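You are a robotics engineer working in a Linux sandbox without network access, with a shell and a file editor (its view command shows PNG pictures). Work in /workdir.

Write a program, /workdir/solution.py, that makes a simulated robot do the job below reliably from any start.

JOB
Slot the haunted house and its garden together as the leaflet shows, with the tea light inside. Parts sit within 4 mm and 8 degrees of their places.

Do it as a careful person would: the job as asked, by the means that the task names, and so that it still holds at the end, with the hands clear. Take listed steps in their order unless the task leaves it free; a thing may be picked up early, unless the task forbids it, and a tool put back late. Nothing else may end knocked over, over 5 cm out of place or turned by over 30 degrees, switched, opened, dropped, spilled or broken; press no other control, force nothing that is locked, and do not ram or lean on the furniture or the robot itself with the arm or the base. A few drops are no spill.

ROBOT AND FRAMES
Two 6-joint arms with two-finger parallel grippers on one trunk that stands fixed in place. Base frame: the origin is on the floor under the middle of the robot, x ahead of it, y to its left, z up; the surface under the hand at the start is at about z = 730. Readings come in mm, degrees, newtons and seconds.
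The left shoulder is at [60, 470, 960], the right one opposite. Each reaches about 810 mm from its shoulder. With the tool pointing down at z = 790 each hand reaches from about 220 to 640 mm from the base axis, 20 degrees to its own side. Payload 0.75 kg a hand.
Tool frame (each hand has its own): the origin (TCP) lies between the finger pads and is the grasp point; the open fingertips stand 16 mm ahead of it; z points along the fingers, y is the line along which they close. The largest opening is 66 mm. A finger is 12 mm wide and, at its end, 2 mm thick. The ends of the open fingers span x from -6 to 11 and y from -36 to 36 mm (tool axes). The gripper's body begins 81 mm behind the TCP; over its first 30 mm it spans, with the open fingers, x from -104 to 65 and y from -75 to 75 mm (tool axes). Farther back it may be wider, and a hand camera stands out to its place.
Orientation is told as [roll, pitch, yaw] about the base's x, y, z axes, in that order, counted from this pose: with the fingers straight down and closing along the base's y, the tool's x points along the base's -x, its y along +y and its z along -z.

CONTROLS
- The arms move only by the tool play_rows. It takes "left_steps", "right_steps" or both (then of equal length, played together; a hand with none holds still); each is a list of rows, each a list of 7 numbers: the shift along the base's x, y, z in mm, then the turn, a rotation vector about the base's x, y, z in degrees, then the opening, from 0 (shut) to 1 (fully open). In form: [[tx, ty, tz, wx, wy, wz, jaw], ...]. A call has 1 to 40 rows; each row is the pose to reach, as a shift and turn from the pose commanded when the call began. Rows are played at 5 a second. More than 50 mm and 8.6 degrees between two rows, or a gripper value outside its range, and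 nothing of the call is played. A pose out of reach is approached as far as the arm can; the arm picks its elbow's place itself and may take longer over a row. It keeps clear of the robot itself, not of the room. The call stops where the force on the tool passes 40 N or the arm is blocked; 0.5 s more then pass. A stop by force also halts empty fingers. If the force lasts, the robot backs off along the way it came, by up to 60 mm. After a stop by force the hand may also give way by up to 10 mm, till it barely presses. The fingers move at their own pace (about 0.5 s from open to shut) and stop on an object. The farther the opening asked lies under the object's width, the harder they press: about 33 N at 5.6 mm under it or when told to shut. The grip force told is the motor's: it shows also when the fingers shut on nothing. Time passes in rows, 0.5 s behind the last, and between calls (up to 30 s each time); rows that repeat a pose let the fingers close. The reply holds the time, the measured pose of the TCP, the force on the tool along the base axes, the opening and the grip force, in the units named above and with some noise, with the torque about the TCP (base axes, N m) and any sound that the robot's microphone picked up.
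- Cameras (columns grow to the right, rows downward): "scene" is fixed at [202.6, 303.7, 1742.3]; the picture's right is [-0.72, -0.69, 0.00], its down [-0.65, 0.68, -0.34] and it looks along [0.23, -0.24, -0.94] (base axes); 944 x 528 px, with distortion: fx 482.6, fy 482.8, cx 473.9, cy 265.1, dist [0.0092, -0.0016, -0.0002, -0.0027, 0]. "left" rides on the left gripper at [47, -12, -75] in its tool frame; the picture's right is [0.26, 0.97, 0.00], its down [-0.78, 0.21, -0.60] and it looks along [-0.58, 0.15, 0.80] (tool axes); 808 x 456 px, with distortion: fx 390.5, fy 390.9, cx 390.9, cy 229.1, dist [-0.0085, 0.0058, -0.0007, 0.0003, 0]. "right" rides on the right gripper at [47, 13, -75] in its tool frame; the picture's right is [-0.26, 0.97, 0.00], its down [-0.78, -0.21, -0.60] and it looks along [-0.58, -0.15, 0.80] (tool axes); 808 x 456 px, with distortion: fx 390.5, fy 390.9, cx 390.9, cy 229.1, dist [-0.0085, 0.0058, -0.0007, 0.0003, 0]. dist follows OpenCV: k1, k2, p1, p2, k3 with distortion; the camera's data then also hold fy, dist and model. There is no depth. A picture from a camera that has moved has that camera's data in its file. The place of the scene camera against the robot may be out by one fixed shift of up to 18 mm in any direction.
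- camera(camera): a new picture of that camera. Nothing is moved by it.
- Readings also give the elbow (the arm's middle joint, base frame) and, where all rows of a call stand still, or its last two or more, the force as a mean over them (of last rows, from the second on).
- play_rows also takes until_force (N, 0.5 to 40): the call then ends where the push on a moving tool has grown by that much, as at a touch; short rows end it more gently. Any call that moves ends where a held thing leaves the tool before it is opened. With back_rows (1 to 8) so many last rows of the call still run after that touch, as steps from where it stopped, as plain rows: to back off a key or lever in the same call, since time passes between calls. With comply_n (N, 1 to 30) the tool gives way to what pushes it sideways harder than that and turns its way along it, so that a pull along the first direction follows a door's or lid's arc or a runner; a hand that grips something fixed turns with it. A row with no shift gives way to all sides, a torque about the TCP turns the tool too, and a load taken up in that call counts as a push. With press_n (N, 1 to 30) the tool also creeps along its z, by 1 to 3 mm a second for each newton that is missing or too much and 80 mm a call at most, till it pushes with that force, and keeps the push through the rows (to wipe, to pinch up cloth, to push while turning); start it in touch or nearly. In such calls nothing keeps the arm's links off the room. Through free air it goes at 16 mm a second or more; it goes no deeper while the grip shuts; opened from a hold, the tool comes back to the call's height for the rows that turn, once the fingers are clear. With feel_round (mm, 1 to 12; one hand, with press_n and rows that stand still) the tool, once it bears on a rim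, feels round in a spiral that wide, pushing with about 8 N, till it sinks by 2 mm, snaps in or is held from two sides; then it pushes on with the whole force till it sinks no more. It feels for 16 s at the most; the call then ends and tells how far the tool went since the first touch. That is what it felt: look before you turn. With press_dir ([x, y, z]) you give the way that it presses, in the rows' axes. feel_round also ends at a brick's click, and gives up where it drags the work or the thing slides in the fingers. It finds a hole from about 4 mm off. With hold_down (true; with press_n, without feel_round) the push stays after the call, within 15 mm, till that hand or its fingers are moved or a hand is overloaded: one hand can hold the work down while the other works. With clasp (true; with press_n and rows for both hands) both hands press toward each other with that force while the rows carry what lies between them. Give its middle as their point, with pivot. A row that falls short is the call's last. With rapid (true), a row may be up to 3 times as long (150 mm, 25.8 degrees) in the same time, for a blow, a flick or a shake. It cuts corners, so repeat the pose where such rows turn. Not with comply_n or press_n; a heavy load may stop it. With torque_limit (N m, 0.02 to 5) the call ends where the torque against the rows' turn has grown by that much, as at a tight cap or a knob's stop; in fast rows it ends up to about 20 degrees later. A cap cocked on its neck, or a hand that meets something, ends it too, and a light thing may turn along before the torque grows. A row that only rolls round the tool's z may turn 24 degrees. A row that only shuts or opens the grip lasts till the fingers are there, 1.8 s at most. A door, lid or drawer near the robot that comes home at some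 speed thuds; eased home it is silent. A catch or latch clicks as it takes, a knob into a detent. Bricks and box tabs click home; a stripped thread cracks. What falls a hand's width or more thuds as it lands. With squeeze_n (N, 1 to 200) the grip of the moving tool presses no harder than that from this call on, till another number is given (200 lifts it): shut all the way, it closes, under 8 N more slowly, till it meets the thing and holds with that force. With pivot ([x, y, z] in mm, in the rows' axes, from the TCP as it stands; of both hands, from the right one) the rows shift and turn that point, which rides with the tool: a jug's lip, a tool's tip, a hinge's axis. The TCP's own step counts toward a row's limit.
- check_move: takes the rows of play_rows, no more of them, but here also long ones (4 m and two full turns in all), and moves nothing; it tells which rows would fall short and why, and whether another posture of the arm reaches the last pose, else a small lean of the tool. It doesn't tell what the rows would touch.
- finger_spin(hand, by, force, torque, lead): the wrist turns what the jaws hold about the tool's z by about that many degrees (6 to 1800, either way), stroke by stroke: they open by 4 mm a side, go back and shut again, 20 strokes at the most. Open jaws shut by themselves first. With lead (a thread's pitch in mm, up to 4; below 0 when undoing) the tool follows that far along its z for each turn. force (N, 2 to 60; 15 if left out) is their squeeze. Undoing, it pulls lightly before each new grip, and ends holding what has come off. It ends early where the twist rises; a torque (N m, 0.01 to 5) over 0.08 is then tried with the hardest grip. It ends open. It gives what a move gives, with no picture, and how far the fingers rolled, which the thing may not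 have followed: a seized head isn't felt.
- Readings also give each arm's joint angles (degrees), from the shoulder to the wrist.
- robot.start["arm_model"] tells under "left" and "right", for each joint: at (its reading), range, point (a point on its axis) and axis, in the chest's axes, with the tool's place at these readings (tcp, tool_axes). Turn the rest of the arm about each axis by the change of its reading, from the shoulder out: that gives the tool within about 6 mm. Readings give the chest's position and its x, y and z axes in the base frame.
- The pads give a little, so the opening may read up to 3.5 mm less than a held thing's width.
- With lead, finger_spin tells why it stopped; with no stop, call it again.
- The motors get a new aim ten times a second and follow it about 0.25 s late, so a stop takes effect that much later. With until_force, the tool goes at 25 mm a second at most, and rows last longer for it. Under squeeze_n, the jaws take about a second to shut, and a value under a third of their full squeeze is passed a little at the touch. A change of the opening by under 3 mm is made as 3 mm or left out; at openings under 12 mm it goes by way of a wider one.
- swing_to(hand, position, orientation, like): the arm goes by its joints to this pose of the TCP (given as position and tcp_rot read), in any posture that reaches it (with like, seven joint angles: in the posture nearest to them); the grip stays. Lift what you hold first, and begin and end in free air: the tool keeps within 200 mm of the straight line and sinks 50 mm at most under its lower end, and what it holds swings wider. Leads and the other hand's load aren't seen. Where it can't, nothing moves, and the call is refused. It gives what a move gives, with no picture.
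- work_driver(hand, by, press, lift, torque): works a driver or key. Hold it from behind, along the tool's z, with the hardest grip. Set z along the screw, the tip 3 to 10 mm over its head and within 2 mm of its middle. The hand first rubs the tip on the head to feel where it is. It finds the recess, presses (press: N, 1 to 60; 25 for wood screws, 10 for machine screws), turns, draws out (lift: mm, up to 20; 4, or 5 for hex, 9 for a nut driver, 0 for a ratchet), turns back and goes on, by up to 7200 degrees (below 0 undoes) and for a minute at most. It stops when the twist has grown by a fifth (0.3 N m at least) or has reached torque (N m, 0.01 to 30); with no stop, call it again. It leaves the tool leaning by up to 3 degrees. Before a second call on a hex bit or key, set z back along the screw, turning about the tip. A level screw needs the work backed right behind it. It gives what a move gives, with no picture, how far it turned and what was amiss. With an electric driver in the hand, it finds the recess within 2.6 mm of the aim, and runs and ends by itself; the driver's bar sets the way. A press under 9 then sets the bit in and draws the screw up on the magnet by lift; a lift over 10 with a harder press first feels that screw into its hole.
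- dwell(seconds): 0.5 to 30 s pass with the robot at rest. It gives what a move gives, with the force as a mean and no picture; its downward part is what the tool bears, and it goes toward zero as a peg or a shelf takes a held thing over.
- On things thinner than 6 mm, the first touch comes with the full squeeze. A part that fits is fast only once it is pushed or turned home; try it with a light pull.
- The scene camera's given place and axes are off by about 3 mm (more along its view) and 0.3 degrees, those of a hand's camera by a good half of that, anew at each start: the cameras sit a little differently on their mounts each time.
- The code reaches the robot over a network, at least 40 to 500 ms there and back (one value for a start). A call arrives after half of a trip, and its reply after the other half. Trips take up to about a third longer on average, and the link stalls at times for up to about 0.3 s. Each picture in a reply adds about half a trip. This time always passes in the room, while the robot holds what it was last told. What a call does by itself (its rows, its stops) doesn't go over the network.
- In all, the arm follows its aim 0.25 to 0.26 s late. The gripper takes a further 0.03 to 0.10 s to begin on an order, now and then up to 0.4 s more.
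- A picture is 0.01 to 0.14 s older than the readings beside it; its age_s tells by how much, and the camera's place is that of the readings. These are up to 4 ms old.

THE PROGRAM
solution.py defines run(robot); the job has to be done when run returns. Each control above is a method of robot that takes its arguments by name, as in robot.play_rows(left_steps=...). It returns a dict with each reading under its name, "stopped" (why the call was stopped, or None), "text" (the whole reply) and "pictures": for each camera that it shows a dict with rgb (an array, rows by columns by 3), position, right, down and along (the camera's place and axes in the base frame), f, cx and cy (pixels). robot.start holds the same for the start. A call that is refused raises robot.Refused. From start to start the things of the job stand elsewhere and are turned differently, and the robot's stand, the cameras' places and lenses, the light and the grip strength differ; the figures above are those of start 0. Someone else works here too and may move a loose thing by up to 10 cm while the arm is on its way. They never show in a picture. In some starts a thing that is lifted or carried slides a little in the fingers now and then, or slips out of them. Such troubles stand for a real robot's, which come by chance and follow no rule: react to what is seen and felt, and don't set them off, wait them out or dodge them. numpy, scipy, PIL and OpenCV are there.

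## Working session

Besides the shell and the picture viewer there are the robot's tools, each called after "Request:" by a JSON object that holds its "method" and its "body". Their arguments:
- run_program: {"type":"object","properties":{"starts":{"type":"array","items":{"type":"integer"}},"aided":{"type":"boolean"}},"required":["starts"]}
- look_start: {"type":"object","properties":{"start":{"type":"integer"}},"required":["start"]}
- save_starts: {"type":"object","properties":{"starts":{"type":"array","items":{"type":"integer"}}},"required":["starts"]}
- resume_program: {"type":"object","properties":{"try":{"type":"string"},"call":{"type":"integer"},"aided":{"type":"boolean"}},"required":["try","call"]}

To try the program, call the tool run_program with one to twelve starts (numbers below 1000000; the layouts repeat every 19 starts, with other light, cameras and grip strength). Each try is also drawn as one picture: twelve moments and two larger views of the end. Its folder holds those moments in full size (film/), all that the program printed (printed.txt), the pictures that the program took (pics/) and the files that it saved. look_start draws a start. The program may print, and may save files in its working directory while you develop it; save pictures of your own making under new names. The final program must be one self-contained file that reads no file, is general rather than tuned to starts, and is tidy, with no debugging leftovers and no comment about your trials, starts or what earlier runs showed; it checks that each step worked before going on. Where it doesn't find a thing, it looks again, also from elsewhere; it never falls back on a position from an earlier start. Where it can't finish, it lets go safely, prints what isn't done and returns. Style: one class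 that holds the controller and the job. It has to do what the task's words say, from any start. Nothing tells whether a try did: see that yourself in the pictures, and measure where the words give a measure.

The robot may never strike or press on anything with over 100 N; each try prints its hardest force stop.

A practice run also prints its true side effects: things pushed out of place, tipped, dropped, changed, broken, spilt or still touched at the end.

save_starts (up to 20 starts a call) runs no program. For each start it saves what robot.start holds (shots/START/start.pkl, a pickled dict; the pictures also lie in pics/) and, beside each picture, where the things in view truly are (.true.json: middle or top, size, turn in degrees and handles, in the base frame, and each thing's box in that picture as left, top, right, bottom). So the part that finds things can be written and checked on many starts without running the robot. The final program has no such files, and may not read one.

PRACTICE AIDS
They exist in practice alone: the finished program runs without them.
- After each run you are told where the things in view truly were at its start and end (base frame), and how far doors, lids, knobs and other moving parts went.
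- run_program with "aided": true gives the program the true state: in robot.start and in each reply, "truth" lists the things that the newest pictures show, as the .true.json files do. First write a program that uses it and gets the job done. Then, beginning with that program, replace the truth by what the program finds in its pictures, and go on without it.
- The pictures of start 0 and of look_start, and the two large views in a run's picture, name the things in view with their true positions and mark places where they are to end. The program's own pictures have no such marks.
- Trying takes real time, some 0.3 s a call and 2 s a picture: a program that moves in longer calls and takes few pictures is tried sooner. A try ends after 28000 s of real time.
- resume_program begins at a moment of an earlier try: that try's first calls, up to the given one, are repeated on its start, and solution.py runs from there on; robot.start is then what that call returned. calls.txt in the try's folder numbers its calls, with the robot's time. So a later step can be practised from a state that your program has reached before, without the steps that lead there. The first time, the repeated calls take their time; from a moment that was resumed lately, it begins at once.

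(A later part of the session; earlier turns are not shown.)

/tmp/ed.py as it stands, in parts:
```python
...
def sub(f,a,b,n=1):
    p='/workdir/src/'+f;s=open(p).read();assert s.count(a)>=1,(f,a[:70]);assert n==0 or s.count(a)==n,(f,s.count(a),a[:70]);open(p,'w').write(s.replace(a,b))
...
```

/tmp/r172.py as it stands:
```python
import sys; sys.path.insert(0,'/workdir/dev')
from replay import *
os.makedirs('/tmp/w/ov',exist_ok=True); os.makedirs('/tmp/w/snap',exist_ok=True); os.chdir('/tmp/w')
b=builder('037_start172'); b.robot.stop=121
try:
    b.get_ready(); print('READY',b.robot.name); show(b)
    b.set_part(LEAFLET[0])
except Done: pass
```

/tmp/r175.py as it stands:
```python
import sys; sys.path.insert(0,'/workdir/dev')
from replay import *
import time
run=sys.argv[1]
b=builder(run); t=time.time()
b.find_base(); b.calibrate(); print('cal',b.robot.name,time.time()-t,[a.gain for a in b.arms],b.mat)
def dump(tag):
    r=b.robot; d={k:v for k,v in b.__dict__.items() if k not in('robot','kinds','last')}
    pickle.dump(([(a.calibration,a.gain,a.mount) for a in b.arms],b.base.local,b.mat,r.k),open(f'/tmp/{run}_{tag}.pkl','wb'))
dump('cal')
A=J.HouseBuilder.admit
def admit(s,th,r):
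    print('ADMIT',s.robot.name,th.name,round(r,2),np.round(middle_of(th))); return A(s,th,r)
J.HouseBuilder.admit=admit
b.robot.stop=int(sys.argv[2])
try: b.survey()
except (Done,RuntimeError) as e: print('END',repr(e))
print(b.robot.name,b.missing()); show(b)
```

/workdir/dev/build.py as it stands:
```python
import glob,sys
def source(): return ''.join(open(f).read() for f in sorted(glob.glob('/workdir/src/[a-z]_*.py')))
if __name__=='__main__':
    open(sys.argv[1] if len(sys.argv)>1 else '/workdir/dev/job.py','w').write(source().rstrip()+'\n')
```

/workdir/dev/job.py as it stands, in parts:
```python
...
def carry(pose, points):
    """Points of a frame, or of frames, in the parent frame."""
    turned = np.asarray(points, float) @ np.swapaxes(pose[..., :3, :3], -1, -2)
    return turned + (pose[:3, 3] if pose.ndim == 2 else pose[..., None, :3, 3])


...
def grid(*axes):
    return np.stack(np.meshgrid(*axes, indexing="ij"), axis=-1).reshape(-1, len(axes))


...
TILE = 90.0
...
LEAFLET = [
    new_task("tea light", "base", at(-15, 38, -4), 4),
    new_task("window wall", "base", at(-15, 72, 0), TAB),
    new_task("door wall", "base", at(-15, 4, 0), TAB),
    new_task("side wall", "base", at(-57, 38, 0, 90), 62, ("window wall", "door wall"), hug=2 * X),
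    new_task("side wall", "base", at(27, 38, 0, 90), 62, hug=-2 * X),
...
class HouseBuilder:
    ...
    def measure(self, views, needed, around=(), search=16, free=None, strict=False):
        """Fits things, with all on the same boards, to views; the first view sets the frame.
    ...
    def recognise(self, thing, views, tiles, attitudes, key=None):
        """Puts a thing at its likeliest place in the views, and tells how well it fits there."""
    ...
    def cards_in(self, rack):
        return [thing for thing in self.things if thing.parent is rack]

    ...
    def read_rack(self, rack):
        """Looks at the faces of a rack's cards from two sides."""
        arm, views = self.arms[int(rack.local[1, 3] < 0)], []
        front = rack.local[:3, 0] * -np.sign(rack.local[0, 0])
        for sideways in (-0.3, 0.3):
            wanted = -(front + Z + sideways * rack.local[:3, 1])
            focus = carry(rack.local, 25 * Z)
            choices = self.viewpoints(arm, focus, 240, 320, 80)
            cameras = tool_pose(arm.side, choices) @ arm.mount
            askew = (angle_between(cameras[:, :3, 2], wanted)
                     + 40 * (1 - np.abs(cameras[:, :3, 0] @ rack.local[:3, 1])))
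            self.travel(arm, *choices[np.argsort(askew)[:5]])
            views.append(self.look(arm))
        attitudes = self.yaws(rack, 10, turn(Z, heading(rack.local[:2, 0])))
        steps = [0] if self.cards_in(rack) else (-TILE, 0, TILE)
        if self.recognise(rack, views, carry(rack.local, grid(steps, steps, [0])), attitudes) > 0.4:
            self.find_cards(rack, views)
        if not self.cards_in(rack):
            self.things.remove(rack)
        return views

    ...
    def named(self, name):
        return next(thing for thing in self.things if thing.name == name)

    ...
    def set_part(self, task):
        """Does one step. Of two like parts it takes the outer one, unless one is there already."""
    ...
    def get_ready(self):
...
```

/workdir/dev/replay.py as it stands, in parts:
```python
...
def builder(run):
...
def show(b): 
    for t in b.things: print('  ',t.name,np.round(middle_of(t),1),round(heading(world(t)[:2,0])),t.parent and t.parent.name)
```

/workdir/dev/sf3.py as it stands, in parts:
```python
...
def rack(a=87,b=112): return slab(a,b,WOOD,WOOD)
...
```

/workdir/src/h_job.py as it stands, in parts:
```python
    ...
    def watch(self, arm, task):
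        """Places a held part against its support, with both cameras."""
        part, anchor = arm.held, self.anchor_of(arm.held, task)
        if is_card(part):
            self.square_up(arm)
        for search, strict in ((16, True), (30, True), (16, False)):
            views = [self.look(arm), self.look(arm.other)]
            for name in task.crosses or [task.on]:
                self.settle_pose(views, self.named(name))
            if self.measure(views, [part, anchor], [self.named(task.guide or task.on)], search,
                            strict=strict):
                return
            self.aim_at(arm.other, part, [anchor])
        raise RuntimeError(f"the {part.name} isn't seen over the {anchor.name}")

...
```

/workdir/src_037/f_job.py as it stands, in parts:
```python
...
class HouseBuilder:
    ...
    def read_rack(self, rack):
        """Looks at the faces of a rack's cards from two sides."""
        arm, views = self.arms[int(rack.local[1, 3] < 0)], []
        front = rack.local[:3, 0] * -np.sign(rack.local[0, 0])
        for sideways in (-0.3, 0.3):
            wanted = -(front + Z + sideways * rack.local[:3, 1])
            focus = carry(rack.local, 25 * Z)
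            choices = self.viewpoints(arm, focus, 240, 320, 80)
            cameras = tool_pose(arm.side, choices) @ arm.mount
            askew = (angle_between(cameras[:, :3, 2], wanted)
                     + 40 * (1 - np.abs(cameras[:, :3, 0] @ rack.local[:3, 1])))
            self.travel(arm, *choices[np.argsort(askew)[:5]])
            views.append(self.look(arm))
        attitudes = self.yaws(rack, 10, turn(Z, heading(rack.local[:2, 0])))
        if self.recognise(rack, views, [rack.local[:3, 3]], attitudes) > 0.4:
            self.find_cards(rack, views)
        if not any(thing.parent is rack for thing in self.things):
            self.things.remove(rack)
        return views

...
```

View /workdir/pics/g.png

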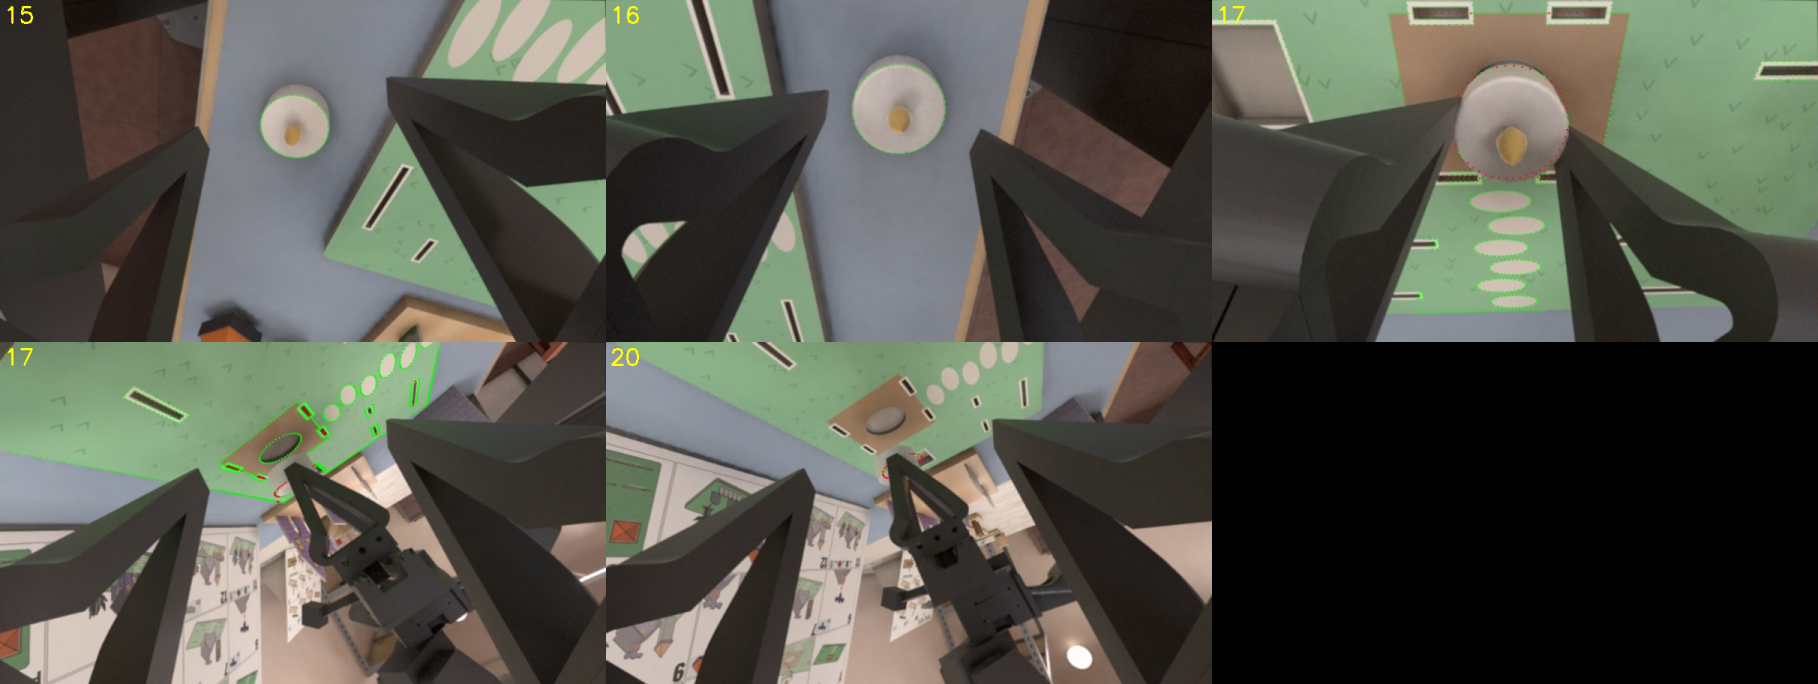

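```bash
cd /workdir; cat > /tmp/e6.py <<'E'
import sys; sys.path.insert(0,'/workdir/dev')
from ed import *
sub('h_job.py','''            if self.measure(views, [part, anchor], [self.named(task.guide or task.on)], search,
                            strict=strict):
''','''            if any(self.measure(views, [part, anchor], [self.named(task.guide or task.on)], reach,
                                strict=strict) for reach in (search, 0)):
''',1)
E
python3 /tmp/e6.py; python3 dev/build.py; sed -i 's/b.robot.stop=121/b.robot.stop=106/' /tmp/r172.py; timeout 250 python3 /tmp/r172.py > /tmp/172.log 2>&1; grep -n "SKIP\|tea light\|Error" /tmp/172.log | tail -12 | cut -c1-220
```

```text
95:     0 c0    PLAN tea light left straight 6.5  tcp [ 3.  0. 25.] dir [-0.09  0.   -1.  ]
96:     0 c0    > grip left tea light 
98:     0 c0     M16 ok [29] 48/1.00 | tea light 48/1.00 [ 0.3  2.8  0.   0.1 -0.3  1.8]
99:     0 c0    OFF tea light [-114.48  162.58   -9.15   -0.37   -0.31    3.36]
101:     0 c0    > seat left tea light
102:     0 c0     OFF tea light [-114.48  162.58   20.85   -0.37   -0.31    3.36]
103:     0 c0     > aim_at right tea light
104:     0 c0     M17 BAD [30, 31] 1227/0.91 | tea light 8/0.19 6/0.32 [-0.  0.  0. -0.  0. -0.] | base 451/0.94 762/0.94 [ 0.  0.  0.  0.  0. -0.]
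105:     0 c0     M18 ok [30, 31] 1260/0.94 | tea light 29/0.76 20/0.91 [-1.6  0.2  2.3  0.1  1.3 -0. ] | base 452/0.94 759/0.95 [0.  0.2 0.  0.1 0.  0. ]
107:     0 c0     OFF tea light [-2.27 -1.02 19.    0.32  1.24  0.18]
108:     0 c0     OFF tea light [-2.27 -1.02 19.    0.32  1.24  0.18]
111:     0 c0     > work_down left tea light
```

```bash
cd /workdir; for r in 037_start176:118 ; do timeout 280 python3 /tmp/r175.py ${r%:*} ${r#*:} > /tmp/176.log 2>&1; done; grep -E "ADMIT|tower|END|SKIP|rack" /tmp/176.log | cut -c1-150 | head -40
```

```text
ADMIT 059_right leaflet 0.72 [702. -47. 871.]
     0 c0   R rack [16] 0.76 [519.1 253.2 750.2   0.1   0.    0.6]
ADMIT 059_right rack 0.76 [519. 253. 744.]
     0 c0   > read_rack rack
     0 c0    R rack [17, 18] 0.73 [432.5 253.2 749.6   0.5   0.6   0.8]
     0 c0   R rack [16] 0.45 [520.1 254.1 749.    0.   -0.1   0.4]
     0 c0   R rack [17] 0.36 [567.1 685.1 746.8   0.3   0.8   1.4]
     0 c0   R rack [18] 0.30 [521.7 258.8 746.8   0.9  -0.3   0.2]
SKIP 067_left.png
SKIP 069_left.png
     0 c0   R rack [19] 0.92 [ 526.4 -348.7  747.9    0.2   -0.     0.7]
ADMIT 072_right rack 0.92 [ 526. -349.  742.]
     0 c0   > read_rack rack
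     0 c0    R rack [20, 21] 0.95 [ 525.8 -348.3  747.7   -0.2    0.     0.7]
ADMIT 079_right cap 0.92 [ 332. -324.  778.]
ADMIT 079_right tea light 0.67 [301.  50. 752.]
SKIP 089_right.png
SKIP 095_right.png
SKIP 097_right.png
SKIP 102_right.png
SKIP 104_right.png
SKIP 106_right.png
SKIP 113_left.png
SKIP 115_left.png
END Done()
120_right ['window wall', 'door wall', 'roof', 'tower']
   rack [432.4 253.2 743.6] 1 None
   side wall [516.8 315.8 769.9] 91 rack
   fence [456.2 315.2 761. ] 90 rack
   side wall [518.3 188.5 769.3] 90 rack
   fence [457.7 188.  760.6] 91 rack
   rack [ 525.8 -348.3  741.7] 1 None
   gravestone [ 462.1 -264.2  765.1] 91 rack
   bat [ 523.6 -383.7  760.3] 91 rack
   brown tree [ 590.1 -397.8  789.5] 91 rack
   black tree [ 587.6 -282.7  794.9] 91 rack
   ghost [ 522.3 -283.5  772.7] 91 rack
   pumpkin [ 464.  -409.5  764.4] 91 rack
   gravestone [ 462.9 -334.4  765.4] 91 rack
```

```bash
cd /workdir; cat > /tmp/e7.py <<'E'
import sys; sys.path.insert(0,'/workdir/dev')
from ed import *
sub('f_job.py','''        steps = [0] if self.cards_in(rack) else (-TILE, 0, TILE)
        if self.recognise(rack, views, carry(rack.local, grid(steps, steps, [0])), attitudes) > 0.4:
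''','''        if self.recognise(rack, views, [rack.local[:3, 3]], attitudes) > 0.4:
''',1)
E
python3 /tmp/e7.py; python3 dev/build.py; diff <(cat src_037/*.py) <(cat src/*.py); awk 'length>100' src/*.py; python3 /tmp/unused.py dev/job.py; cat > /tmp/r176.py <<'E'
import sys; sys.path.insert(0,'/workdir/dev')
from replay import *
os.chdir('/tmp/w')
b=builder('037_start176'); b.robot.stop=140
try:
    b.get_ready(); print('READY',b.robot.name); show(b)
    b.set_part(LEAFLET[0])
except Done: pass
E
timeout 200 python3 /tmp/r176.py > /tmp/176.log 2>&1; grep -E "tower|READY|SKIP|Error|BUG|tea light" /tmp/176.log | cut -c1-170 | head -50
```

```text
1169a1170
> END_FOR_END = about(67.5 * Z, turn(X, 180))
1633a1635,1637
>     def cards_in(self, rack):
>         return [thing for thing in self.things if thing.parent is rack]
> 
1664c1668
<                                          for other in self.things if other.parent is rack):
---
>                                          for other in self.cards_in(rack)):
1687c1691
<         if not any(thing.parent is rack for thing in self.things):
---
>         if not self.cards_in(rack):
1725c1729,1730
<         """Looks over the bench till every thing is found, and a second time if need be."""
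---
>         """Looks over the bench afresh till every thing is found, and a second time if need be."""
>         self.things = [self.base]
1981,1983c1986,1997
<     def find_drift(self, views, thing):
<         """Sees how far the set roof has slid along its ridge, with what is on it, or how far a
<         set card that is to be crossed leans in its slot."""
---
>     def other_poses(self, thing):
>         """What else a thing's pose may be: a loose tower looks much the same end for end, the set
>         roof may have slid along its ridge, and a set card that is to be crossed may lean."""
>         if thing.name == "tower" and not thing.parent:
>             return [thing.local @ END_FOR_END]
>         if not (self.is_set(thing) and thing.name in DRIFTS):
>             return []
>         seat = inverse(self.base.local) @ self.like_turn(thing, self.goal_of(TASK_OF[thing.name]))
>         return [seat @ moved(count * np.array(DRIFTS[thing.name])) for count in range(-3, 4)]
> 
>     def settle_pose(self, views, thing):
>         """Of the poses that a thing, or the roof under it, may have, takes the best fitting."""
1986,1990c2000,2002
<         if self.is_set(thing) and thing.name in DRIFTS:
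<             rest, rated = self.base.local, []
<             seat = inverse(rest) @ self.like_turn(thing, self.goal_of(TASK_OF[thing.name]))
<             drifts = [moved(count * np.array(DRIFTS[thing.name])) for count in range(-3, 4)]
<             for guess in [thing.local, *seat @ drifts]:
---
>         rest, guesses, rated = self.base.local, self.other_poses(thing), []
>         if guesses:
>             for guess in [thing.local, *guesses]:
2015c2027
<             self.find_drift(views, thing)
---
>             self.settle_pose(views, thing)
2077,2079c2089,2091
<                 self.find_drift(views, self.named(name))
<             if self.measure(views, [part, anchor], [self.named(task.guide or task.on)], search,
<                             strict=strict):
---
>                 self.settle_pose(views, self.named(name))
>             if any(self.measure(views, [part, anchor], [self.named(task.guide or task.on)], reach,
>                                 strict=strict) for reach in (search, 0)):
2209c2221
<         handles = [board] if board is self.base else [t for t in self.things if t.parent is board]
---
>         handles = [board] if board is self.base else self.cards_in(board)
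2407c2419
<                 and any(thing.parent is rack and not lies_flat(thing) for thing in self.things)):
---
>                 and not all(map(lies_flat, self.cards_in(rack)))):
2512c2524
<         self.find_drift(views, self.named("roof"))
---
>         self.settle_pose(views, self.named("roof"))
unused globals ['run']
unused methods ['__init__']
unused fields ['identity']
     0 c0    R tea light [20] 1.00 [301.6  46.2 734.9   0.    0.1   0.2]
     0 c0    R tower [28] 0.33 [ 395.8 -506.1  753.4   60.7   76.7  -67.1]
     0 c0    R tower [33] 0.43 [ 432.5 -680.4  749.8  -80.    63.6   79.1]
     0 c0    R tower [34] 0.57 [ 424.5 -646.1  744.4  -78.5   60.8   79.7]
     0 c0    > inspect tower
     0 c0     > aim_at right tower
     0 c0     M15 BAD [35] 77/0.40 | tower 77/0.40 [ 0.  0. -0. -0.  0.  0.]
     0 c0     M16 ok [35] 134/0.80 | tower 134/0.80 [ 1.2 -1.1 -1.7 -0.1 -0.4 -0.6]
     0 c0     M17 ok [35] 135/0.80 | tower 135/0.80 [ 0.2  0.   0.   0.  -0.2  0.1]
READY 106_right
   tea light [301.6  46.1 752.4] 0 None
   tower [ 404.3 -569.1  745.4] 102 None
     0 c0  TASK 0 tea light cpu 76
     0 c0  > set_part tea light
     0 c0   OFF tea light [-190.39   81.08  -11.08    0.04    0.06   -0.5 ]
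     0 c0   > keep_track tea light
     0 c0    > inspect tea light
     0 c0     > aim_at left tea light
     0 c0     M18 BAD [36] 0/0.00 | tea light 0/0.00 [ 0. -0.  0. -0. -0. -0.]
     0 c0     > find_on_support tea light
     0 c0     > aim_at left tea light
     0 c0     M19 BAD [37] 0/0.00 | tea light 0/0.00 [ 0. -0.  0. -0. -0. -0.]
     0 c0     > find_on_support tea light
     0 c0    > seek tea light
     0 c0     R tea light [38] 0.56 [294.  135.2 735.7   0.1  -0.1   0.2]
     0 c0     R tea light [38] 0.56 [294.  135.2 735.8   0.   -0.1   0.1]
     0 c0     > inspect tea light
     0 c0      > aim_at left tea light
     0 c0      M21 ok [39] 45/1.00 | tea light 45/1.00 [-0.4  0.6  0.6 -0.4  0.5  0.7]
     0 c0    SEEK tea light True [293.6 135.8 736.4  -0.3   0.4   0.9] normal [-0.01 -0.01  1.  ]
     0 c0   OFF tea light [-196.33  169.82   -9.78   -0.46    0.12    0.23]
     0 c0   > advance tea light tea light
     0 c0    PLAN tea light right straight 12.1  tcp [-2.  0. 25.] dir [ 0.42  0.   -0.91]
     0 c0    > grip right tea light 
     0 c0     M22 ok [40] 45/1.00 | tea light 45/1.00 [ 0.8 -1.4  2.7 -0.  -0.3 -0.6]
     0 c0    OFF tea light [ 48.09 253.57  -7.03  -0.38   0.31  -0.38]
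     0 c0    > seat right tea light
     0 c0     OFF tea light [ 48.09 253.74  22.97  -0.38   0.31  -0.38]
     0 c0     > aim_at left tea light
     0 c0     M23 ok [41, 42] 898/0.94 | tea light 30/0.86 19/0.95 [-0.5  0.6  1.4  0.   0.2 -0. ] | base 163/0.89 686/0.96 [ 1.7  0.4  1.4  0.1 -0.1 -0. ]
     0 c0     OFF tea light [ 1.71  1.39 16.93 -0.02 -0.13  0.11]
     0 c0     OFF tea light [ 1.71  1.39 16.93 -0.02 -0.13  0.11]
     0 c0     > work_down right tea light
     0 c0     M24 ok [43, 44] 837/0.91 | tea light 31/0.89 11/0.69 [ 0.4 -0.1 -0.3  0.3  0.1 -0. ] | base 159/0.85 636/0.93 [-0.4 -0.  -0.1 -0.   0.   0.1]
     0 c0     OFF tea light [ 0.7  -0.39  0.43  0.61  0.01 -0.43]
     0 c0     OFF tea light [ 0.7  -0.39  0.43  0.61  0.01 -0.43]
     0 c0    M25 ok [45] 715/0.92 | tea light 42/0.93 [ 0.3  1.5 -1.5 -0.9 -0.  -0.2] | base 673/0.92 [-1.5 -1.  -1.3 -0.   0.  -0.2]
     0 c0   OFF tea light [ 0.71 -0.53  0.24 -0.31 -0.   -0.42]
     0 c0   OFF tea light [ 0.71 -0.53  0.24 -0.31 -0.   -0.42]
```

```bash
cd /workdir; pkill -f /tmp/r17; python3 dev/build.py solution.py; cp -r src src_038; cp solution.py solution_038.py; python3 -c "import solution; print(solution.run)"; rm -rf __pycache__
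```

```text
<function run at 0x7f9cd4b019e0>
```

Request:
{"method": "run_program", "body": {"starts": [183,184,185,186,187,188,189,194,195,196]}}

```text
start 183: the program ran to its end; ended at 1719 s after 660 calls; force stops 0; side effects: none; picture: runs/039_start183/film.png
truly, at the start (base frame, mm): garden base middle [476.0, 48.0, 745.0], turned -93.0 degrees; door wall middle [618.0, 276.0, 804.0], turned -93.0 degrees; window wall middle [625.0, 403.0, 804.0], turned -93.0 degrees; side wall middle [553.0, 279.0, 772.0], turned -93.0 degrees; side wall middle [560.0, 406.0, 772.0], turned -93.0 degrees; black tree middle [594.0, -194.0, 797.0], turned -93.0 degrees; brown tree middle [589.0, -308.0, 792.0], turned -93.0 degrees; card ghost middle [529.0, -190.0, 775.0], turned -93.0 degrees; card pumpkin middle [463.0, -312.0, 767.0], turned -93.0 degrees; gravestone middle [470.0, -167.0, 768.0], turned -93.0 degrees; gravestone middle [467.0, -237.0, 768.0], turned -93.0 degrees; fence middle [494.0, 282.0, 763.0], turned -93.0 degrees; fence middle [500.0, 409.0, 763.0], turned -93.0 degrees; card bat middle [524.0, -290.0, 763.0], turned -93.0 degrees; tea light middle [328.0, -12.0, 756.0], turned -45.0 degrees; roof middle [387.0, 437.0, 781.0], turned -46.0 degrees
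truly, at the end (base frame, mm): garden base middle [450.0, 65.0, 745.0], turned -89.0 degrees; door wall middle [454.0, 81.0, 804.0], turned -89.0 degrees; window wall middle [521.0, 82.0, 804.0], turned -89.0 degrees; side wall middle [488.0, 39.0, 782.0], turned 1.0 degrees; side wall middle [486.0, 123.0, 782.0], turned -179.0 degrees; black tree middle [503.0, -32.0, 797.0], turned -89.0 degrees; brown tree middle [503.0, -31.0, 802.0], turned -179.0 degrees; card ghost middle [410.0, 182.0, 775.0], turned -89.0 degrees; card pumpkin middle [411.0, 126.0, 767.0], turned -89.0 degrees; gravestone middle [414.0, -51.0, 768.0], turned -90.0 degrees; gravestone middle [413.0, 9.0, 768.0], turned 91.0 degrees; fence middle [369.0, -21.0, 763.0], turned 91.0 degrees; fence middle [367.0, 158.0, 763.0], turned 91.0 degrees; card bat middle [487.0, 81.0, 903.0], turned -89.0 degrees; tea light middle [488.0, 80.0, 764.0], turned -14.0 degrees; roof middle [487.0, 81.0, 849.0], turned 91.0 degrees
At the fence: the fence isn't seen over the base.
All parts are in their places.

start 184: the program ran to its end; ended at 1587 s after 605 calls; force stops 0; side effects: none; picture: runs/039_start184/film.png
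truly, at the start (base frame, mm): garden base middle [485.0, -105.0, 745.0], turned -90.0 degrees; door wall middle [615.0, 130.0, 804.0], turned -90.0 degrees; window wall middle [615.0, 257.0, 804.0], turned -90.0 degrees; side wall middle [550.0, 130.0, 772.0], turned -90.0 degrees; side wall middle [550.0, 257.0, 772.0], turned -90.0 degrees; black tree middle [615.0, -340.0, 797.0], turned -90.0 degrees; brown tree middle [616.0, -455.0, 792.0], turned -90.0 degrees; card ghost middle [550.0, -340.0, 775.0], turned -90.0 degrees; card pumpkin middle [490.0, -465.0, 767.0], turned -90.0 degrees; gravestone middle [490.0, -320.0, 768.0], turned -90.0 degrees; gravestone middle [490.0, -390.0, 768.0], turned -90.0 degrees; fence middle [490.0, 130.0, 763.0], turned -90.0 degrees; fence middle [490.0, 257.0, 763.0], turned -90.0 degrees; card bat middle [550.0, -440.0, 763.0], turned -90.0 degrees; tea light middle [345.0, -340.0, 756.0], turned -174.0 degrees; roof middle [357.0, 121.0, 781.0], turned 2.0 degrees
truly, at the end (base frame, mm): garden base middle [448.0, -103.0, 745.0], turned -77.0 degrees; door wall middle [448.0, -87.0, 804.0], turned -77.0 degrees; side wall middle [491.0, -120.0, 782.0], turned 13.0 degrees; side wall middle [472.0, -38.0, 782.0], turned -167.0 degrees; black tree middle [520.0, -186.0, 797.0], turned -77.0 degrees; brown tree middle [521.0, -186.0, 802.0], turned -167.0 degrees; card ghost middle [384.0, 4.0, 775.0], turned -77.0 degrees; card pumpkin middle [397.0, -51.0, 767.0], turned -77.0 degrees; gravestone middle [437.0, -224.0, 768.0], turned -77.0 degrees; gravestone middle [423.0, -166.0, 768.0], turned 103.0 degrees; fence middle [387.0, -204.0, 763.0], turned -77.0 degrees; fence middle [346.0, -29.0, 763.0],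 turned 103.0 degrees; card bat middle [482.0, -79.0, 903.0], turned 103.0 degrees; roof middle [483.0, -79.0, 849.0], turned -77.0 degrees; tower middle [470.0, 22.0, 798.0], turned -77.0 degrees; spire middle [470.0, 22.0, 881.0], turned 103.0 degrees
All parts are in their places.

start 185: the program ran to its end; ended at 1921 s after 747 calls; force stops 0; side effects: none; picture: runs/039_start185/film.png
truly, at the start (base frame, mm): garden base middle [484.0, 46.0, 745.0], turned -91.0 degrees; door wall middle [616.0, 280.0, 804.0], turned -91.0 degrees; window wall middle [618.0, 407.0, 804.0], turned -91.0 degrees; side wall middle [551.0, 280.0, 772.0], turned -91.0 degrees; side wall middle [553.0, 407.0, 772.0], turned -91.0 degrees; black tree middle [611.0, -190.0, 797.0], turned -91.0 degrees; brown tree middle [611.0, -305.0, 792.0], turned -91.0 degrees; card ghost middle [546.0, -190.0, 775.0], turned -91.0 degrees; card pumpkin middle [485.0, -314.0, 767.0], turned -91.0 degrees; gravestone middle [487.0, -169.0, 768.0], turned -91.0 degrees; gravestone middle [486.0, -239.0, 768.0], turned -91.0 degrees; fence middle [491.0, 281.0, 763.0], turned -91.0 degrees; fence middle [493.0, 408.0, 763.0], turned -91.0 degrees; card bat middle [545.0, -290.0, 763.0], turned -91.0 degrees; tea light middle [332.0, 144.0, 756.0], turned -94.0 degrees; roof middle [364.0, 378.0, 781.0], turned 135.0 degrees
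truly, at the end (base frame, mm): garden base middle [455.0, 65.0, 745.0], turned -88.0 degrees; door wall middle [458.0, 80.0, 804.0], turned -88.0 degrees; window wall middle [526.0, 83.0, 804.0], turned -88.0 degrees; side wall middle [494.0, 40.0, 782.0], turned 2.0 degrees; side wall middle [491.0, 124.0, 783.0], turned -178.0 degrees; black tree middle [510.0, -31.0, 797.0], turned -88.0 degrees; brown tree middle [511.0, -31.0, 802.0], turned -178.0 degrees; card ghost middle [413.0, 182.0, 775.0], turned -88.0 degrees; card pumpkin middle [415.0, 126.0, 767.0], turned -88.0 degrees; gravestone middle [421.0, -51.0, 768.0], turned -88.0 degrees; gravestone middle [419.0, 8.0, 768.0], turned -88.0 degrees; fence middle [376.0, -22.0, 763.0], turned -88.0 degrees; fence middle [369.0, 158.0, 763.0], turned 92.0 degrees; card bat middle [493.0, 82.0, 903.0], turned -88.0 degrees; roof middle [493.0, 82.0, 849.0], turned -88.0 degrees; tower middle [501.0, 183.0, 798.0], turned 92.0 degrees
At the tea light: nowhere to be seen: window wall, door wall, roof.
All parts are in their places.

start 186: the program ran to its end; ended at 1715 s after 653 calls; force stops 0; side effects: none; picture: runs/039_start186/film.png
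truly, at the start (base frame, mm): garden base middle [482.0, 49.0, 745.0], turned -91.0 degrees; door wall middle [614.0, 283.0, 804.0], turned -91.0 degrees; window wall middle [616.0, 410.0, 804.0], turned -91.0 degrees; side wall middle [549.0, 284.0, 772.0], turned -91.0 degrees; side wall middle [551.0, 411.0, 772.0], turned -91.0 degrees; black tree middle [609.0, -187.0, 797.0], turned -91.0 degrees; brown tree middle [608.0, -302.0, 792.0], turned -91.0 degrees; card ghost middle [544.0, -186.0, 775.0], turned -91.0 degrees; card pumpkin middle [482.0, -311.0, 767.0], turned -91.0 degrees; gravestone middle [484.0, -166.0, 768.0], turned -91.0 degrees; gravestone middle [483.0, -236.0, 768.0], turned -91.0 degrees; fence middle [489.0, 284.0, 763.0], turned -91.0 degrees; fence middle [491.0, 411.0, 763.0], turned -91.0 degrees; card bat middle [542.0, -286.0, 763.0], turned -91.0 degrees; tea light middle [341.0, -166.0, 756.0], turned -19.0 degrees; roof middle [347.0, 341.0, 781.0], turned -107.0 degrees
truly, at the end (base frame, mm): garden base middle [457.0, 71.0, 745.0], turned -87.0 degrees; door wall middle [460.0, 86.0, 804.0], turned -87.0 degrees; window wall middle [528.0, 90.0, 804.0], turned -87.0 degrees; side wall middle [496.0, 46.0, 782.0], turned 3.0 degrees; side wall middle [491.0, 130.0, 782.0], turned -177.0 degrees; black tree middle [514.0, -24.0, 797.0], turned -87.0 degrees; brown tree middle [515.0, -24.0, 802.0], turned -177.0 degrees; card ghost middle [412.0, 186.0, 775.0], turned -87.0 degrees; card pumpkin middle [415.0, 131.0, 767.0], turned -87.0 degrees; gravestone middle [425.0, -46.0, 768.0], turned -87.0 degrees; gravestone middle [422.0, 13.0, 768.0], turned -87.0 degrees; fence middle [380.0, -19.0, 763.0], turned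 -87.0 degrees; fence middle [370.0, 162.0, 763.0], turned 93.0 degrees; card bat middle [494.0, 88.0, 903.0], turned -86.0 degrees; roof middle [494.0, 88.0, 849.0], turned 93.0 degrees; tower middle [500.0, 190.0, 798.0], turned -177.0 degrees
At the tea light: the tea light isn't seen in the right hand.
At the tea light: the tea light isn't seen in the right hand.
At the tea light: the tea light isn't seen in the right hand.
All parts are in their places.

start 187: the program ran to its end; ended at 1750 s after 628 calls; force stops 0; side effects: none; picture: runs/039_start187/film.png
truly, at the start (base frame, mm): garden base middle [485.0, 45.0, 745.0], turned -90.0 degrees; door wall middle [615.0, 280.0, 804.0], turned -90.0 degrees; window wall middle [615.0, 407.0, 804.0], turned -90.0 degrees; side wall middle [550.0, 280.0, 772.0], turned -90.0 degrees; side wall middle [550.0, 407.0, 772.0], turned -90.0 degrees; black tree middle [615.0, -190.0, 797.0], turned -90.0 degrees; brown tree middle [616.0, -305.0, 792.0], turned -90.0 degrees; card ghost middle [550.0, -190.0, 775.0], turned -90.0 degrees; card pumpkin middle [490.0, -315.0, 767.0], turned -90.0 degrees; gravestone middle [490.0, -170.0, 768.0], turned -90.0 degrees; gravestone middle [490.0, -240.0, 768.0], turned -90.0 degrees; fence middle [490.0, 280.0, 763.0], turned -90.0 degrees; fence middle [490.0, 407.0, 763.0], turned -90.0 degrees; card bat middle [550.0, -290.0, 763.0], turned -90.0 degrees; tea light middle [310.0, -125.0, 756.0], turned -87.0 degrees; roof middle [373.0, 272.0, 781.0], turned 20.0 degrees
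truly, at the end (base frame, mm): garden base middle [458.0, 68.0, 745.0], turned -100.0 degrees; door wall middle [464.0, 82.0, 804.0], turned -100.0 degrees; window wall middle [531.0, 71.0, 804.0], turned -100.0 degrees; side wall middle [491.0, 35.0, 782.0], turned -10.0 degrees; side wall middle [505.0, 117.0, 782.0], turned 170.0 degrees; black tree middle [493.0, -37.0, 797.0], turned -100.0 degrees; brown tree middle [493.0, -37.0, 802.0], turned 170.0 degrees; card ghost middle [440.0, 190.0, 775.0], turned -100.0 degrees; card pumpkin middle [431.0, 135.0, 767.0], turned -99.0 degrees; gravestone middle [401.0, -40.0, 768.0], turned 80.0 degrees; gravestone middle [411.0, 19.0, 768.0], turned -100.0 degrees; fence middle [363.0, -3.0, 763.0], turned -100.0 degrees; fence middle [393.0, 174.0, 763.0], turned 80.0 degrees; card bat middle [497.0, 76.0, 903.0], turned -100.0 degrees; roof middle [497.0, 76.0, 849.0], turned -100.0 degrees; tower middle [526.0, 174.0, 798.0], turned -9.0 degrees
At the tower: the right arm finds no free way.
All parts are in their places.

start 188: the program ran to its end; ended at 1878 s after 686 calls; force stops 0; side effects: none; picture: runs/039_start188/film.png
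truly, at the start (base frame, mm): garden base middle [485.0, -105.0, 745.0], turned -90.0 degrees; door wall middle [615.0, 130.0, 804.0], turned -90.0 degrees; window wall middle [615.0, 257.0, 804.0], turned -90.0 degrees; side wall middle [550.0, 130.0, 772.0], turned -90.0 degrees; side wall middle [550.0, 257.0, 772.0], turned -90.0 degrees; black tree middle [615.0, -340.0, 797.0], turned -90.0 degrees; brown tree middle [616.0, -455.0, 792.0], turned -90.0 degrees; card ghost middle [550.0, -340.0, 775.0], turned -90.0 degrees; card pumpkin middle [490.0, -465.0, 767.0], turned -90.0 degrees; gravestone middle [490.0, -320.0, 768.0], turned -90.0 degrees; gravestone middle [490.0, -390.0, 768.0], turned -90.0 degrees; fence middle [490.0, 130.0, 763.0], turned -90.0 degrees; fence middle [490.0, 257.0, 763.0], turned -90.0 degrees; card bat middle [550.0, -440.0, 763.0], turned -90.0 degrees; tea light middle [315.0, -229.0, 756.0], turned -98.0 degrees; roof middle [370.0, 180.0, 781.0], turned -25.0 degrees
truly, at the end (base frame, mm): garden base middle [441.0, -109.0, 745.0], turned -77.0 degrees; door wall middle [442.0, -93.0, 804.0], turned -77.0 degrees; window wall middle [508.0, -77.0, 804.0], turned -77.0 degrees; side wall middle [484.0, -126.0, 783.0], turned -167.0 degrees; side wall middle [465.0, -44.0, 782.0], turned 13.0 degrees; black tree middle [514.0, -193.0, 797.0], turned -77.0 degrees; brown tree middle [514.0, -193.0, 802.0], turned 14.0 degrees; card ghost middle [377.0, -3.0, 775.0], turned -77.0 degrees; card pumpkin middle [390.0, -57.0, 767.0], turned -77.0 degrees; gravestone middle [431.0, -231.0, 768.0], turned 103.0 degrees; gravestone middle [417.0, -172.0, 768.0], turned -77.0 degrees; fence middle [381.0, -210.0, 763.0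], turned -77.0 degrees; fence middle [340.0, -35.0, 763.0], turned -77.0 degrees; card bat middle [475.0, -85.0, 903.0], turned 103.0 degrees; tea light middle [475.0, -84.0, 764.0], turned 123.0 degrees; roof middle [475.0, -85.0, 849.0], turned -77.0 degrees
At the side wall: the side wall doesn't go home.
All parts are in their places.

start 189: the program ran to its end; ended at 1967 s after 686 calls; force stops 0; side effects: none; picture: runs/039_start189/film.png
truly, at the start (base frame, mm): garden base middle [475.0, -109.0, 745.0], turned -91.0 degrees; door wall middle [609.0, 124.0, 804.0], turned -91.0 degrees; window wall middle [610.0, 251.0, 804.0], turned -91.0 degrees; side wall middle [544.0, 125.0, 772.0], turned -91.0 degrees; side wall middle [545.0, 252.0, 772.0], turned -91.0 degrees; black tree middle [602.0, -345.0, 797.0], turned -91.0 degrees; brown tree middle [602.0, -460.0, 792.0], turned -91.0 degrees; card ghost middle [537.0, -345.0, 775.0], turned -91.0 degrees; gravestone middle [477.0, -324.0, 768.0], turned -91.0 degrees; gravestone middle [477.0, -394.0, 768.0], turned -91.0 degrees; fence middle [484.0, 126.0, 763.0], turned -91.0 degrees; fence middle [485.0, 253.0, 763.0], turned -91.0 degrees; card bat middle [536.0, -445.0, 763.0], turned -91.0 degrees; tea light middle [290.0, -285.0, 756.0], turned -132.0 degrees; roof middle [395.0, 298.0, 776.0], turned 92.0 degrees; tower middle [346.0, -382.0, 796.0], turned -46.0 degrees
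truly, at the end (base frame, mm): garden base middle [442.0, -102.0, 745.0], turned -78.0 degrees; door wall middle [444.0, -86.0, 804.0], turned -78.0 degrees; window wall middle [510.0, -73.0, 804.0], turned -78.0 degrees; side wall middle [485.0, -121.0, 782.0], turned 12.0 degrees; side wall middle [468.0, -39.0, 782.0], turned -168.0 degrees; black tree middle [513.0, -187.0, 797.0], turned -78.0 degrees; brown tree middle [513.0, -187.0, 802.0], turned -169.0 degrees; card ghost middle [381.0, 6.0, 775.0], turned -78.0 degrees; card pumpkin middle [392.0, -49.0, 767.0], turned -78.0 degrees; gravestone middle [428.0, -224.0, 768.0], turned -78.0 degrees; gravestone middle [416.0, -164.0, 768.0], turned -78.0 degrees; fence middle [379.0, -202.0, 763.0], turned -78.0 degrees; fence middle [343.0, -26.0, 763.0], turned 102.0 degrees; card bat middle [477.0, -79.0, 903.0], turned 101.0 degrees; tea light middle [477.0, -79.0, 764.0], turned -15.0 degrees; roof middle [477.0, -80.0, 849.0], turned -78.0 degrees
At the fence: the right arm stopped: stopped in row 3 (right hand): the arm was blocked; the commanded pose is now the measured one.
All parts are in their places.

start 194: the program ran to its end; ended at 1647 s after 603 calls; force stops 0; side effects: none; picture: runs/039_start194/film.png
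truly, at the start (base frame, mm): garden base middle [438.0, -6.0, 745.0], turned -88.0 degrees; door wall middle [561.0, 233.0, 804.0], turned -88.0 degrees; window wall middle [557.0, 360.0, 804.0], turned -88.0 degrees; side wall middle [496.0, 231.0, 772.0], turned -88.0 degrees; side wall middle [492.0, 358.0, 772.0], turned -88.0 degrees; black tree middle [575.0, -237.0, 797.0], turned -88.0 degrees; brown tree middle [579.0, -352.0, 792.0], turned -88.0 degrees; card ghost middle [510.0, -239.0, 775.0], turned -88.0 degrees; card pumpkin middle [454.0, -366.0, 767.0], turned -88.0 degrees; gravestone middle [450.0, -221.0, 768.0], turned -88.0 degrees; gravestone middle [452.0, -291.0, 768.0], turned -88.0 degrees; fence middle [436.0, 229.0, 763.0], turned -88.0 degrees; fence middle [432.0, 356.0, 763.0], turned -88.0 degrees; card bat middle [513.0, -339.0, 763.0], turned -88.0 degrees; tea light middle [295.0, -90.0, 756.0], turned -110.0 degrees; roof middle [319.0, 292.0, 781.0], turned 43.0 degrees
truly, at the end (base frame, mm): garden base middle [414.0, -23.0, 745.0], turned -74.0 degrees; door wall middle [414.0, -7.0, 804.0], turned -74.0 degrees; window wall middle [479.0, 11.0, 804.0], turned -74.0 degrees; side wall middle [458.0, -38.0, 782.0], turned 16.0 degrees; side wall middle [435.0, 42.0, 783.0], turned -164.0 degrees; black tree middle [490.0, -103.0, 797.0], turned -74.0 degrees; brown tree middle [490.0, -102.0, 802.0], turned -165.0 degrees; card ghost middle [345.0, 81.0, 775.0], turned -74.0 degrees; card pumpkin middle [360.0, 27.0, 767.0], turned 106.0 degrees; gravestone middle [409.0, -145.0, 768.0], turned -74.0 degrees; gravestone middle [392.0, -87.0, 768.0], turned 106.0 degrees; fence middle [358.0, -127.0, 763.0], turned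 -74.0 degrees; fence middle [309.0, 46.0, 763.0], turned 106.0 degrees; card bat middle [447.0, 2.0, 903.0], turned -74.0 degrees; roof middle [447.0, 2.0, 849.0], turned -74.0 degrees; tower middle [431.0, 103.0, 798.0], turned 106.0 degrees
All parts are in their places.

start 195: the program ran to its end; ended at 1622 s after 604 calls; force stops 0; side effects: none; picture: runs/039_start195/film.png
truly, at the start (base frame, mm): garden base middle [453.0, -54.0, 745.0], turned -90.0 degrees; door wall middle [583.0, 181.0, 804.0], turned -90.0 degrees; window wall middle [584.0, 308.0, 804.0], turned -90.0 degrees; side wall middle [518.0, 181.0, 772.0], turned -90.0 degrees; side wall middle [519.0, 308.0, 772.0], turned -90.0 degrees; black tree middle [582.0, -289.0, 797.0], turned -90.0 degrees; brown tree middle [583.0, -404.0, 792.0], turned -90.0 degrees; card ghost middle [517.0, -289.0, 775.0], turned -90.0 degrees; card pumpkin middle [457.0, -414.0, 767.0], turned -90.0 degrees; gravestone middle [457.0, -269.0, 768.0], turned -90.0 degrees; gravestone middle [457.0, -339.0, 768.0], turned -90.0 degrees; fence middle [458.0, 181.0, 763.0], turned -90.0 degrees; fence middle [459.0, 308.0, 763.0], turned -90.0 degrees; card bat middle [517.0, -389.0, 763.0], turned -90.0 degrees; tea light middle [300.0, 43.0, 756.0], turned 77.0 degrees; roof middle [352.0, 289.0, 781.0], turned 71.0 degrees
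truly, at the end (base frame, mm): garden base middle [417.0, -50.0, 745.0], turned -78.0 degrees; door wall middle [418.0, -35.0, 804.0], turned -78.0 degrees; window wall middle [484.0, -21.0, 804.0], turned -78.0 degrees; side wall middle [460.0, -69.0, 782.0], turned 12.0 degrees; side wall middle [443.0, 13.0, 782.0], turned 12.0 degrees; black tree middle [488.0, -135.0, 797.0], turned -78.0 degrees; brown tree middle [488.0, -135.0, 802.0], turned -169.0 degrees; card ghost middle [356.0, 58.0, 775.0], turned -78.0 degrees; card pumpkin middle [367.0, 3.0, 767.0], turned -78.0 degrees; gravestone middle [404.0, -172.0, 768.0], turned 102.0 degrees; gravestone middle [392.0, -113.0, 768.0], turned -78.0 degrees; fence middle [355.0, -151.0, 763.0], turned -78.0 degrees; fence middle [317.0, 25.0, 763.0], turned 102.0 degrees; card bat middle [451.0, -28.0, 903.0], turned -78.0 degrees; roof middle [450.0, -28.0, 849.0], turned -78.0 degrees; tower middle [443.0, 74.0, 798.0], turned 12.0 degrees
All parts are in their places.

start 196: the program ran to its end; ended at 2016 s after 787 calls; force stops 0; side effects: none; picture: runs/039_start196/film.png
truly, at the start (base frame, mm): garden base middle [468.0, -105.0, 745.0], turned -89.0 degrees; door wall middle [595.0, 131.0, 804.0], turned -89.0 degrees; window wall middle [593.0, 258.0, 804.0], turned -89.0 degrees; side wall middle [530.0, 130.0, 772.0], turned -89.0 degrees; side wall middle [528.0, 257.0, 772.0], turned -89.0 degrees; black tree middle [601.0, -339.0, 797.0], turned -89.0 degrees; brown tree middle [603.0, -454.0, 792.0], turned -89.0 degrees; card ghost middle [536.0, -340.0, 775.0], turned -89.0 degrees; card pumpkin middle [477.0, -465.0, 767.0], turned -89.0 degrees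; gravestone middle [475.0, -320.0, 768.0], turned -89.0 degrees; gravestone middle [476.0, -390.0, 768.0], turned -89.0 degrees; fence middle [470.0, 130.0, 763.0], turned -89.0 degrees; fence middle [468.0, 257.0, 763.0], turned -89.0 degrees; card bat middle [537.0, -440.0, 763.0], turned -89.0 degrees; tea light middle [417.0, -315.0, 756.0], turned -104.0 degrees; roof middle [345.0, 187.0, 781.0], turned 39.0 degrees
truly, at the end (base frame, mm): garden base middle [431.0, -100.0, 745.0], turned -76.0 degrees; door wall middle [431.0, -84.0, 804.0], turned -76.0 degrees; window wall middle [497.0, -68.0, 804.0], turned -76.0 degrees; side wall middle [474.0, -116.0, 782.0], turned -167.0 degrees; side wall middle [454.0, -35.0, 782.0], turned -167.0 degrees; black tree middle [504.0, -182.0, 797.0], turned -76.0 degrees; brown tree middle [505.0, -182.0, 802.0], turned -167.0 degrees; card ghost middle [366.0, 6.0, 775.0], turned -76.0 degrees; card pumpkin middle [379.0, -48.0, 767.0], turned 104.0 degrees; gravestone middle [421.0, -221.0, 768.0], turned -77.0 degrees; gravestone middle [407.0, -162.0, 768.0], turned -76.0 degrees; fence middle [371.0, -201.0, 763.0], turned -77.0 degrees; fence middle [329.0, -27.0, 763.0], turned 104.0 degrees; card bat middle [466.0, -75.0, 903.0], turned 103.0 degrees; roof middle [466.0, -75.0, 849.0], turned 103.0 degrees; tower middle [452.0, 25.0, 798.0], turned 14.0 degrees
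At the roof: the roof isn't where it was.
At the black tree: the right arm finds no free way.
All parts are in their places.
```

```bash
cd /workdir; ls runs | tail -12; ls runs/039_start183; cmp solution.py solution_038.py && echo same; python3 -m py_compile solution.py && echo compiles; wc -l solution.py
```

```text
037_start181
037_start182
039_start183
039_start184
039_start185
039_start186
039_start187
039_start188
039_start189
039_start194
039_start195
039_start196
calls.txt
film
film.png
pics
printed.txt
solution.py
same
compiles
2594 solution.py
```

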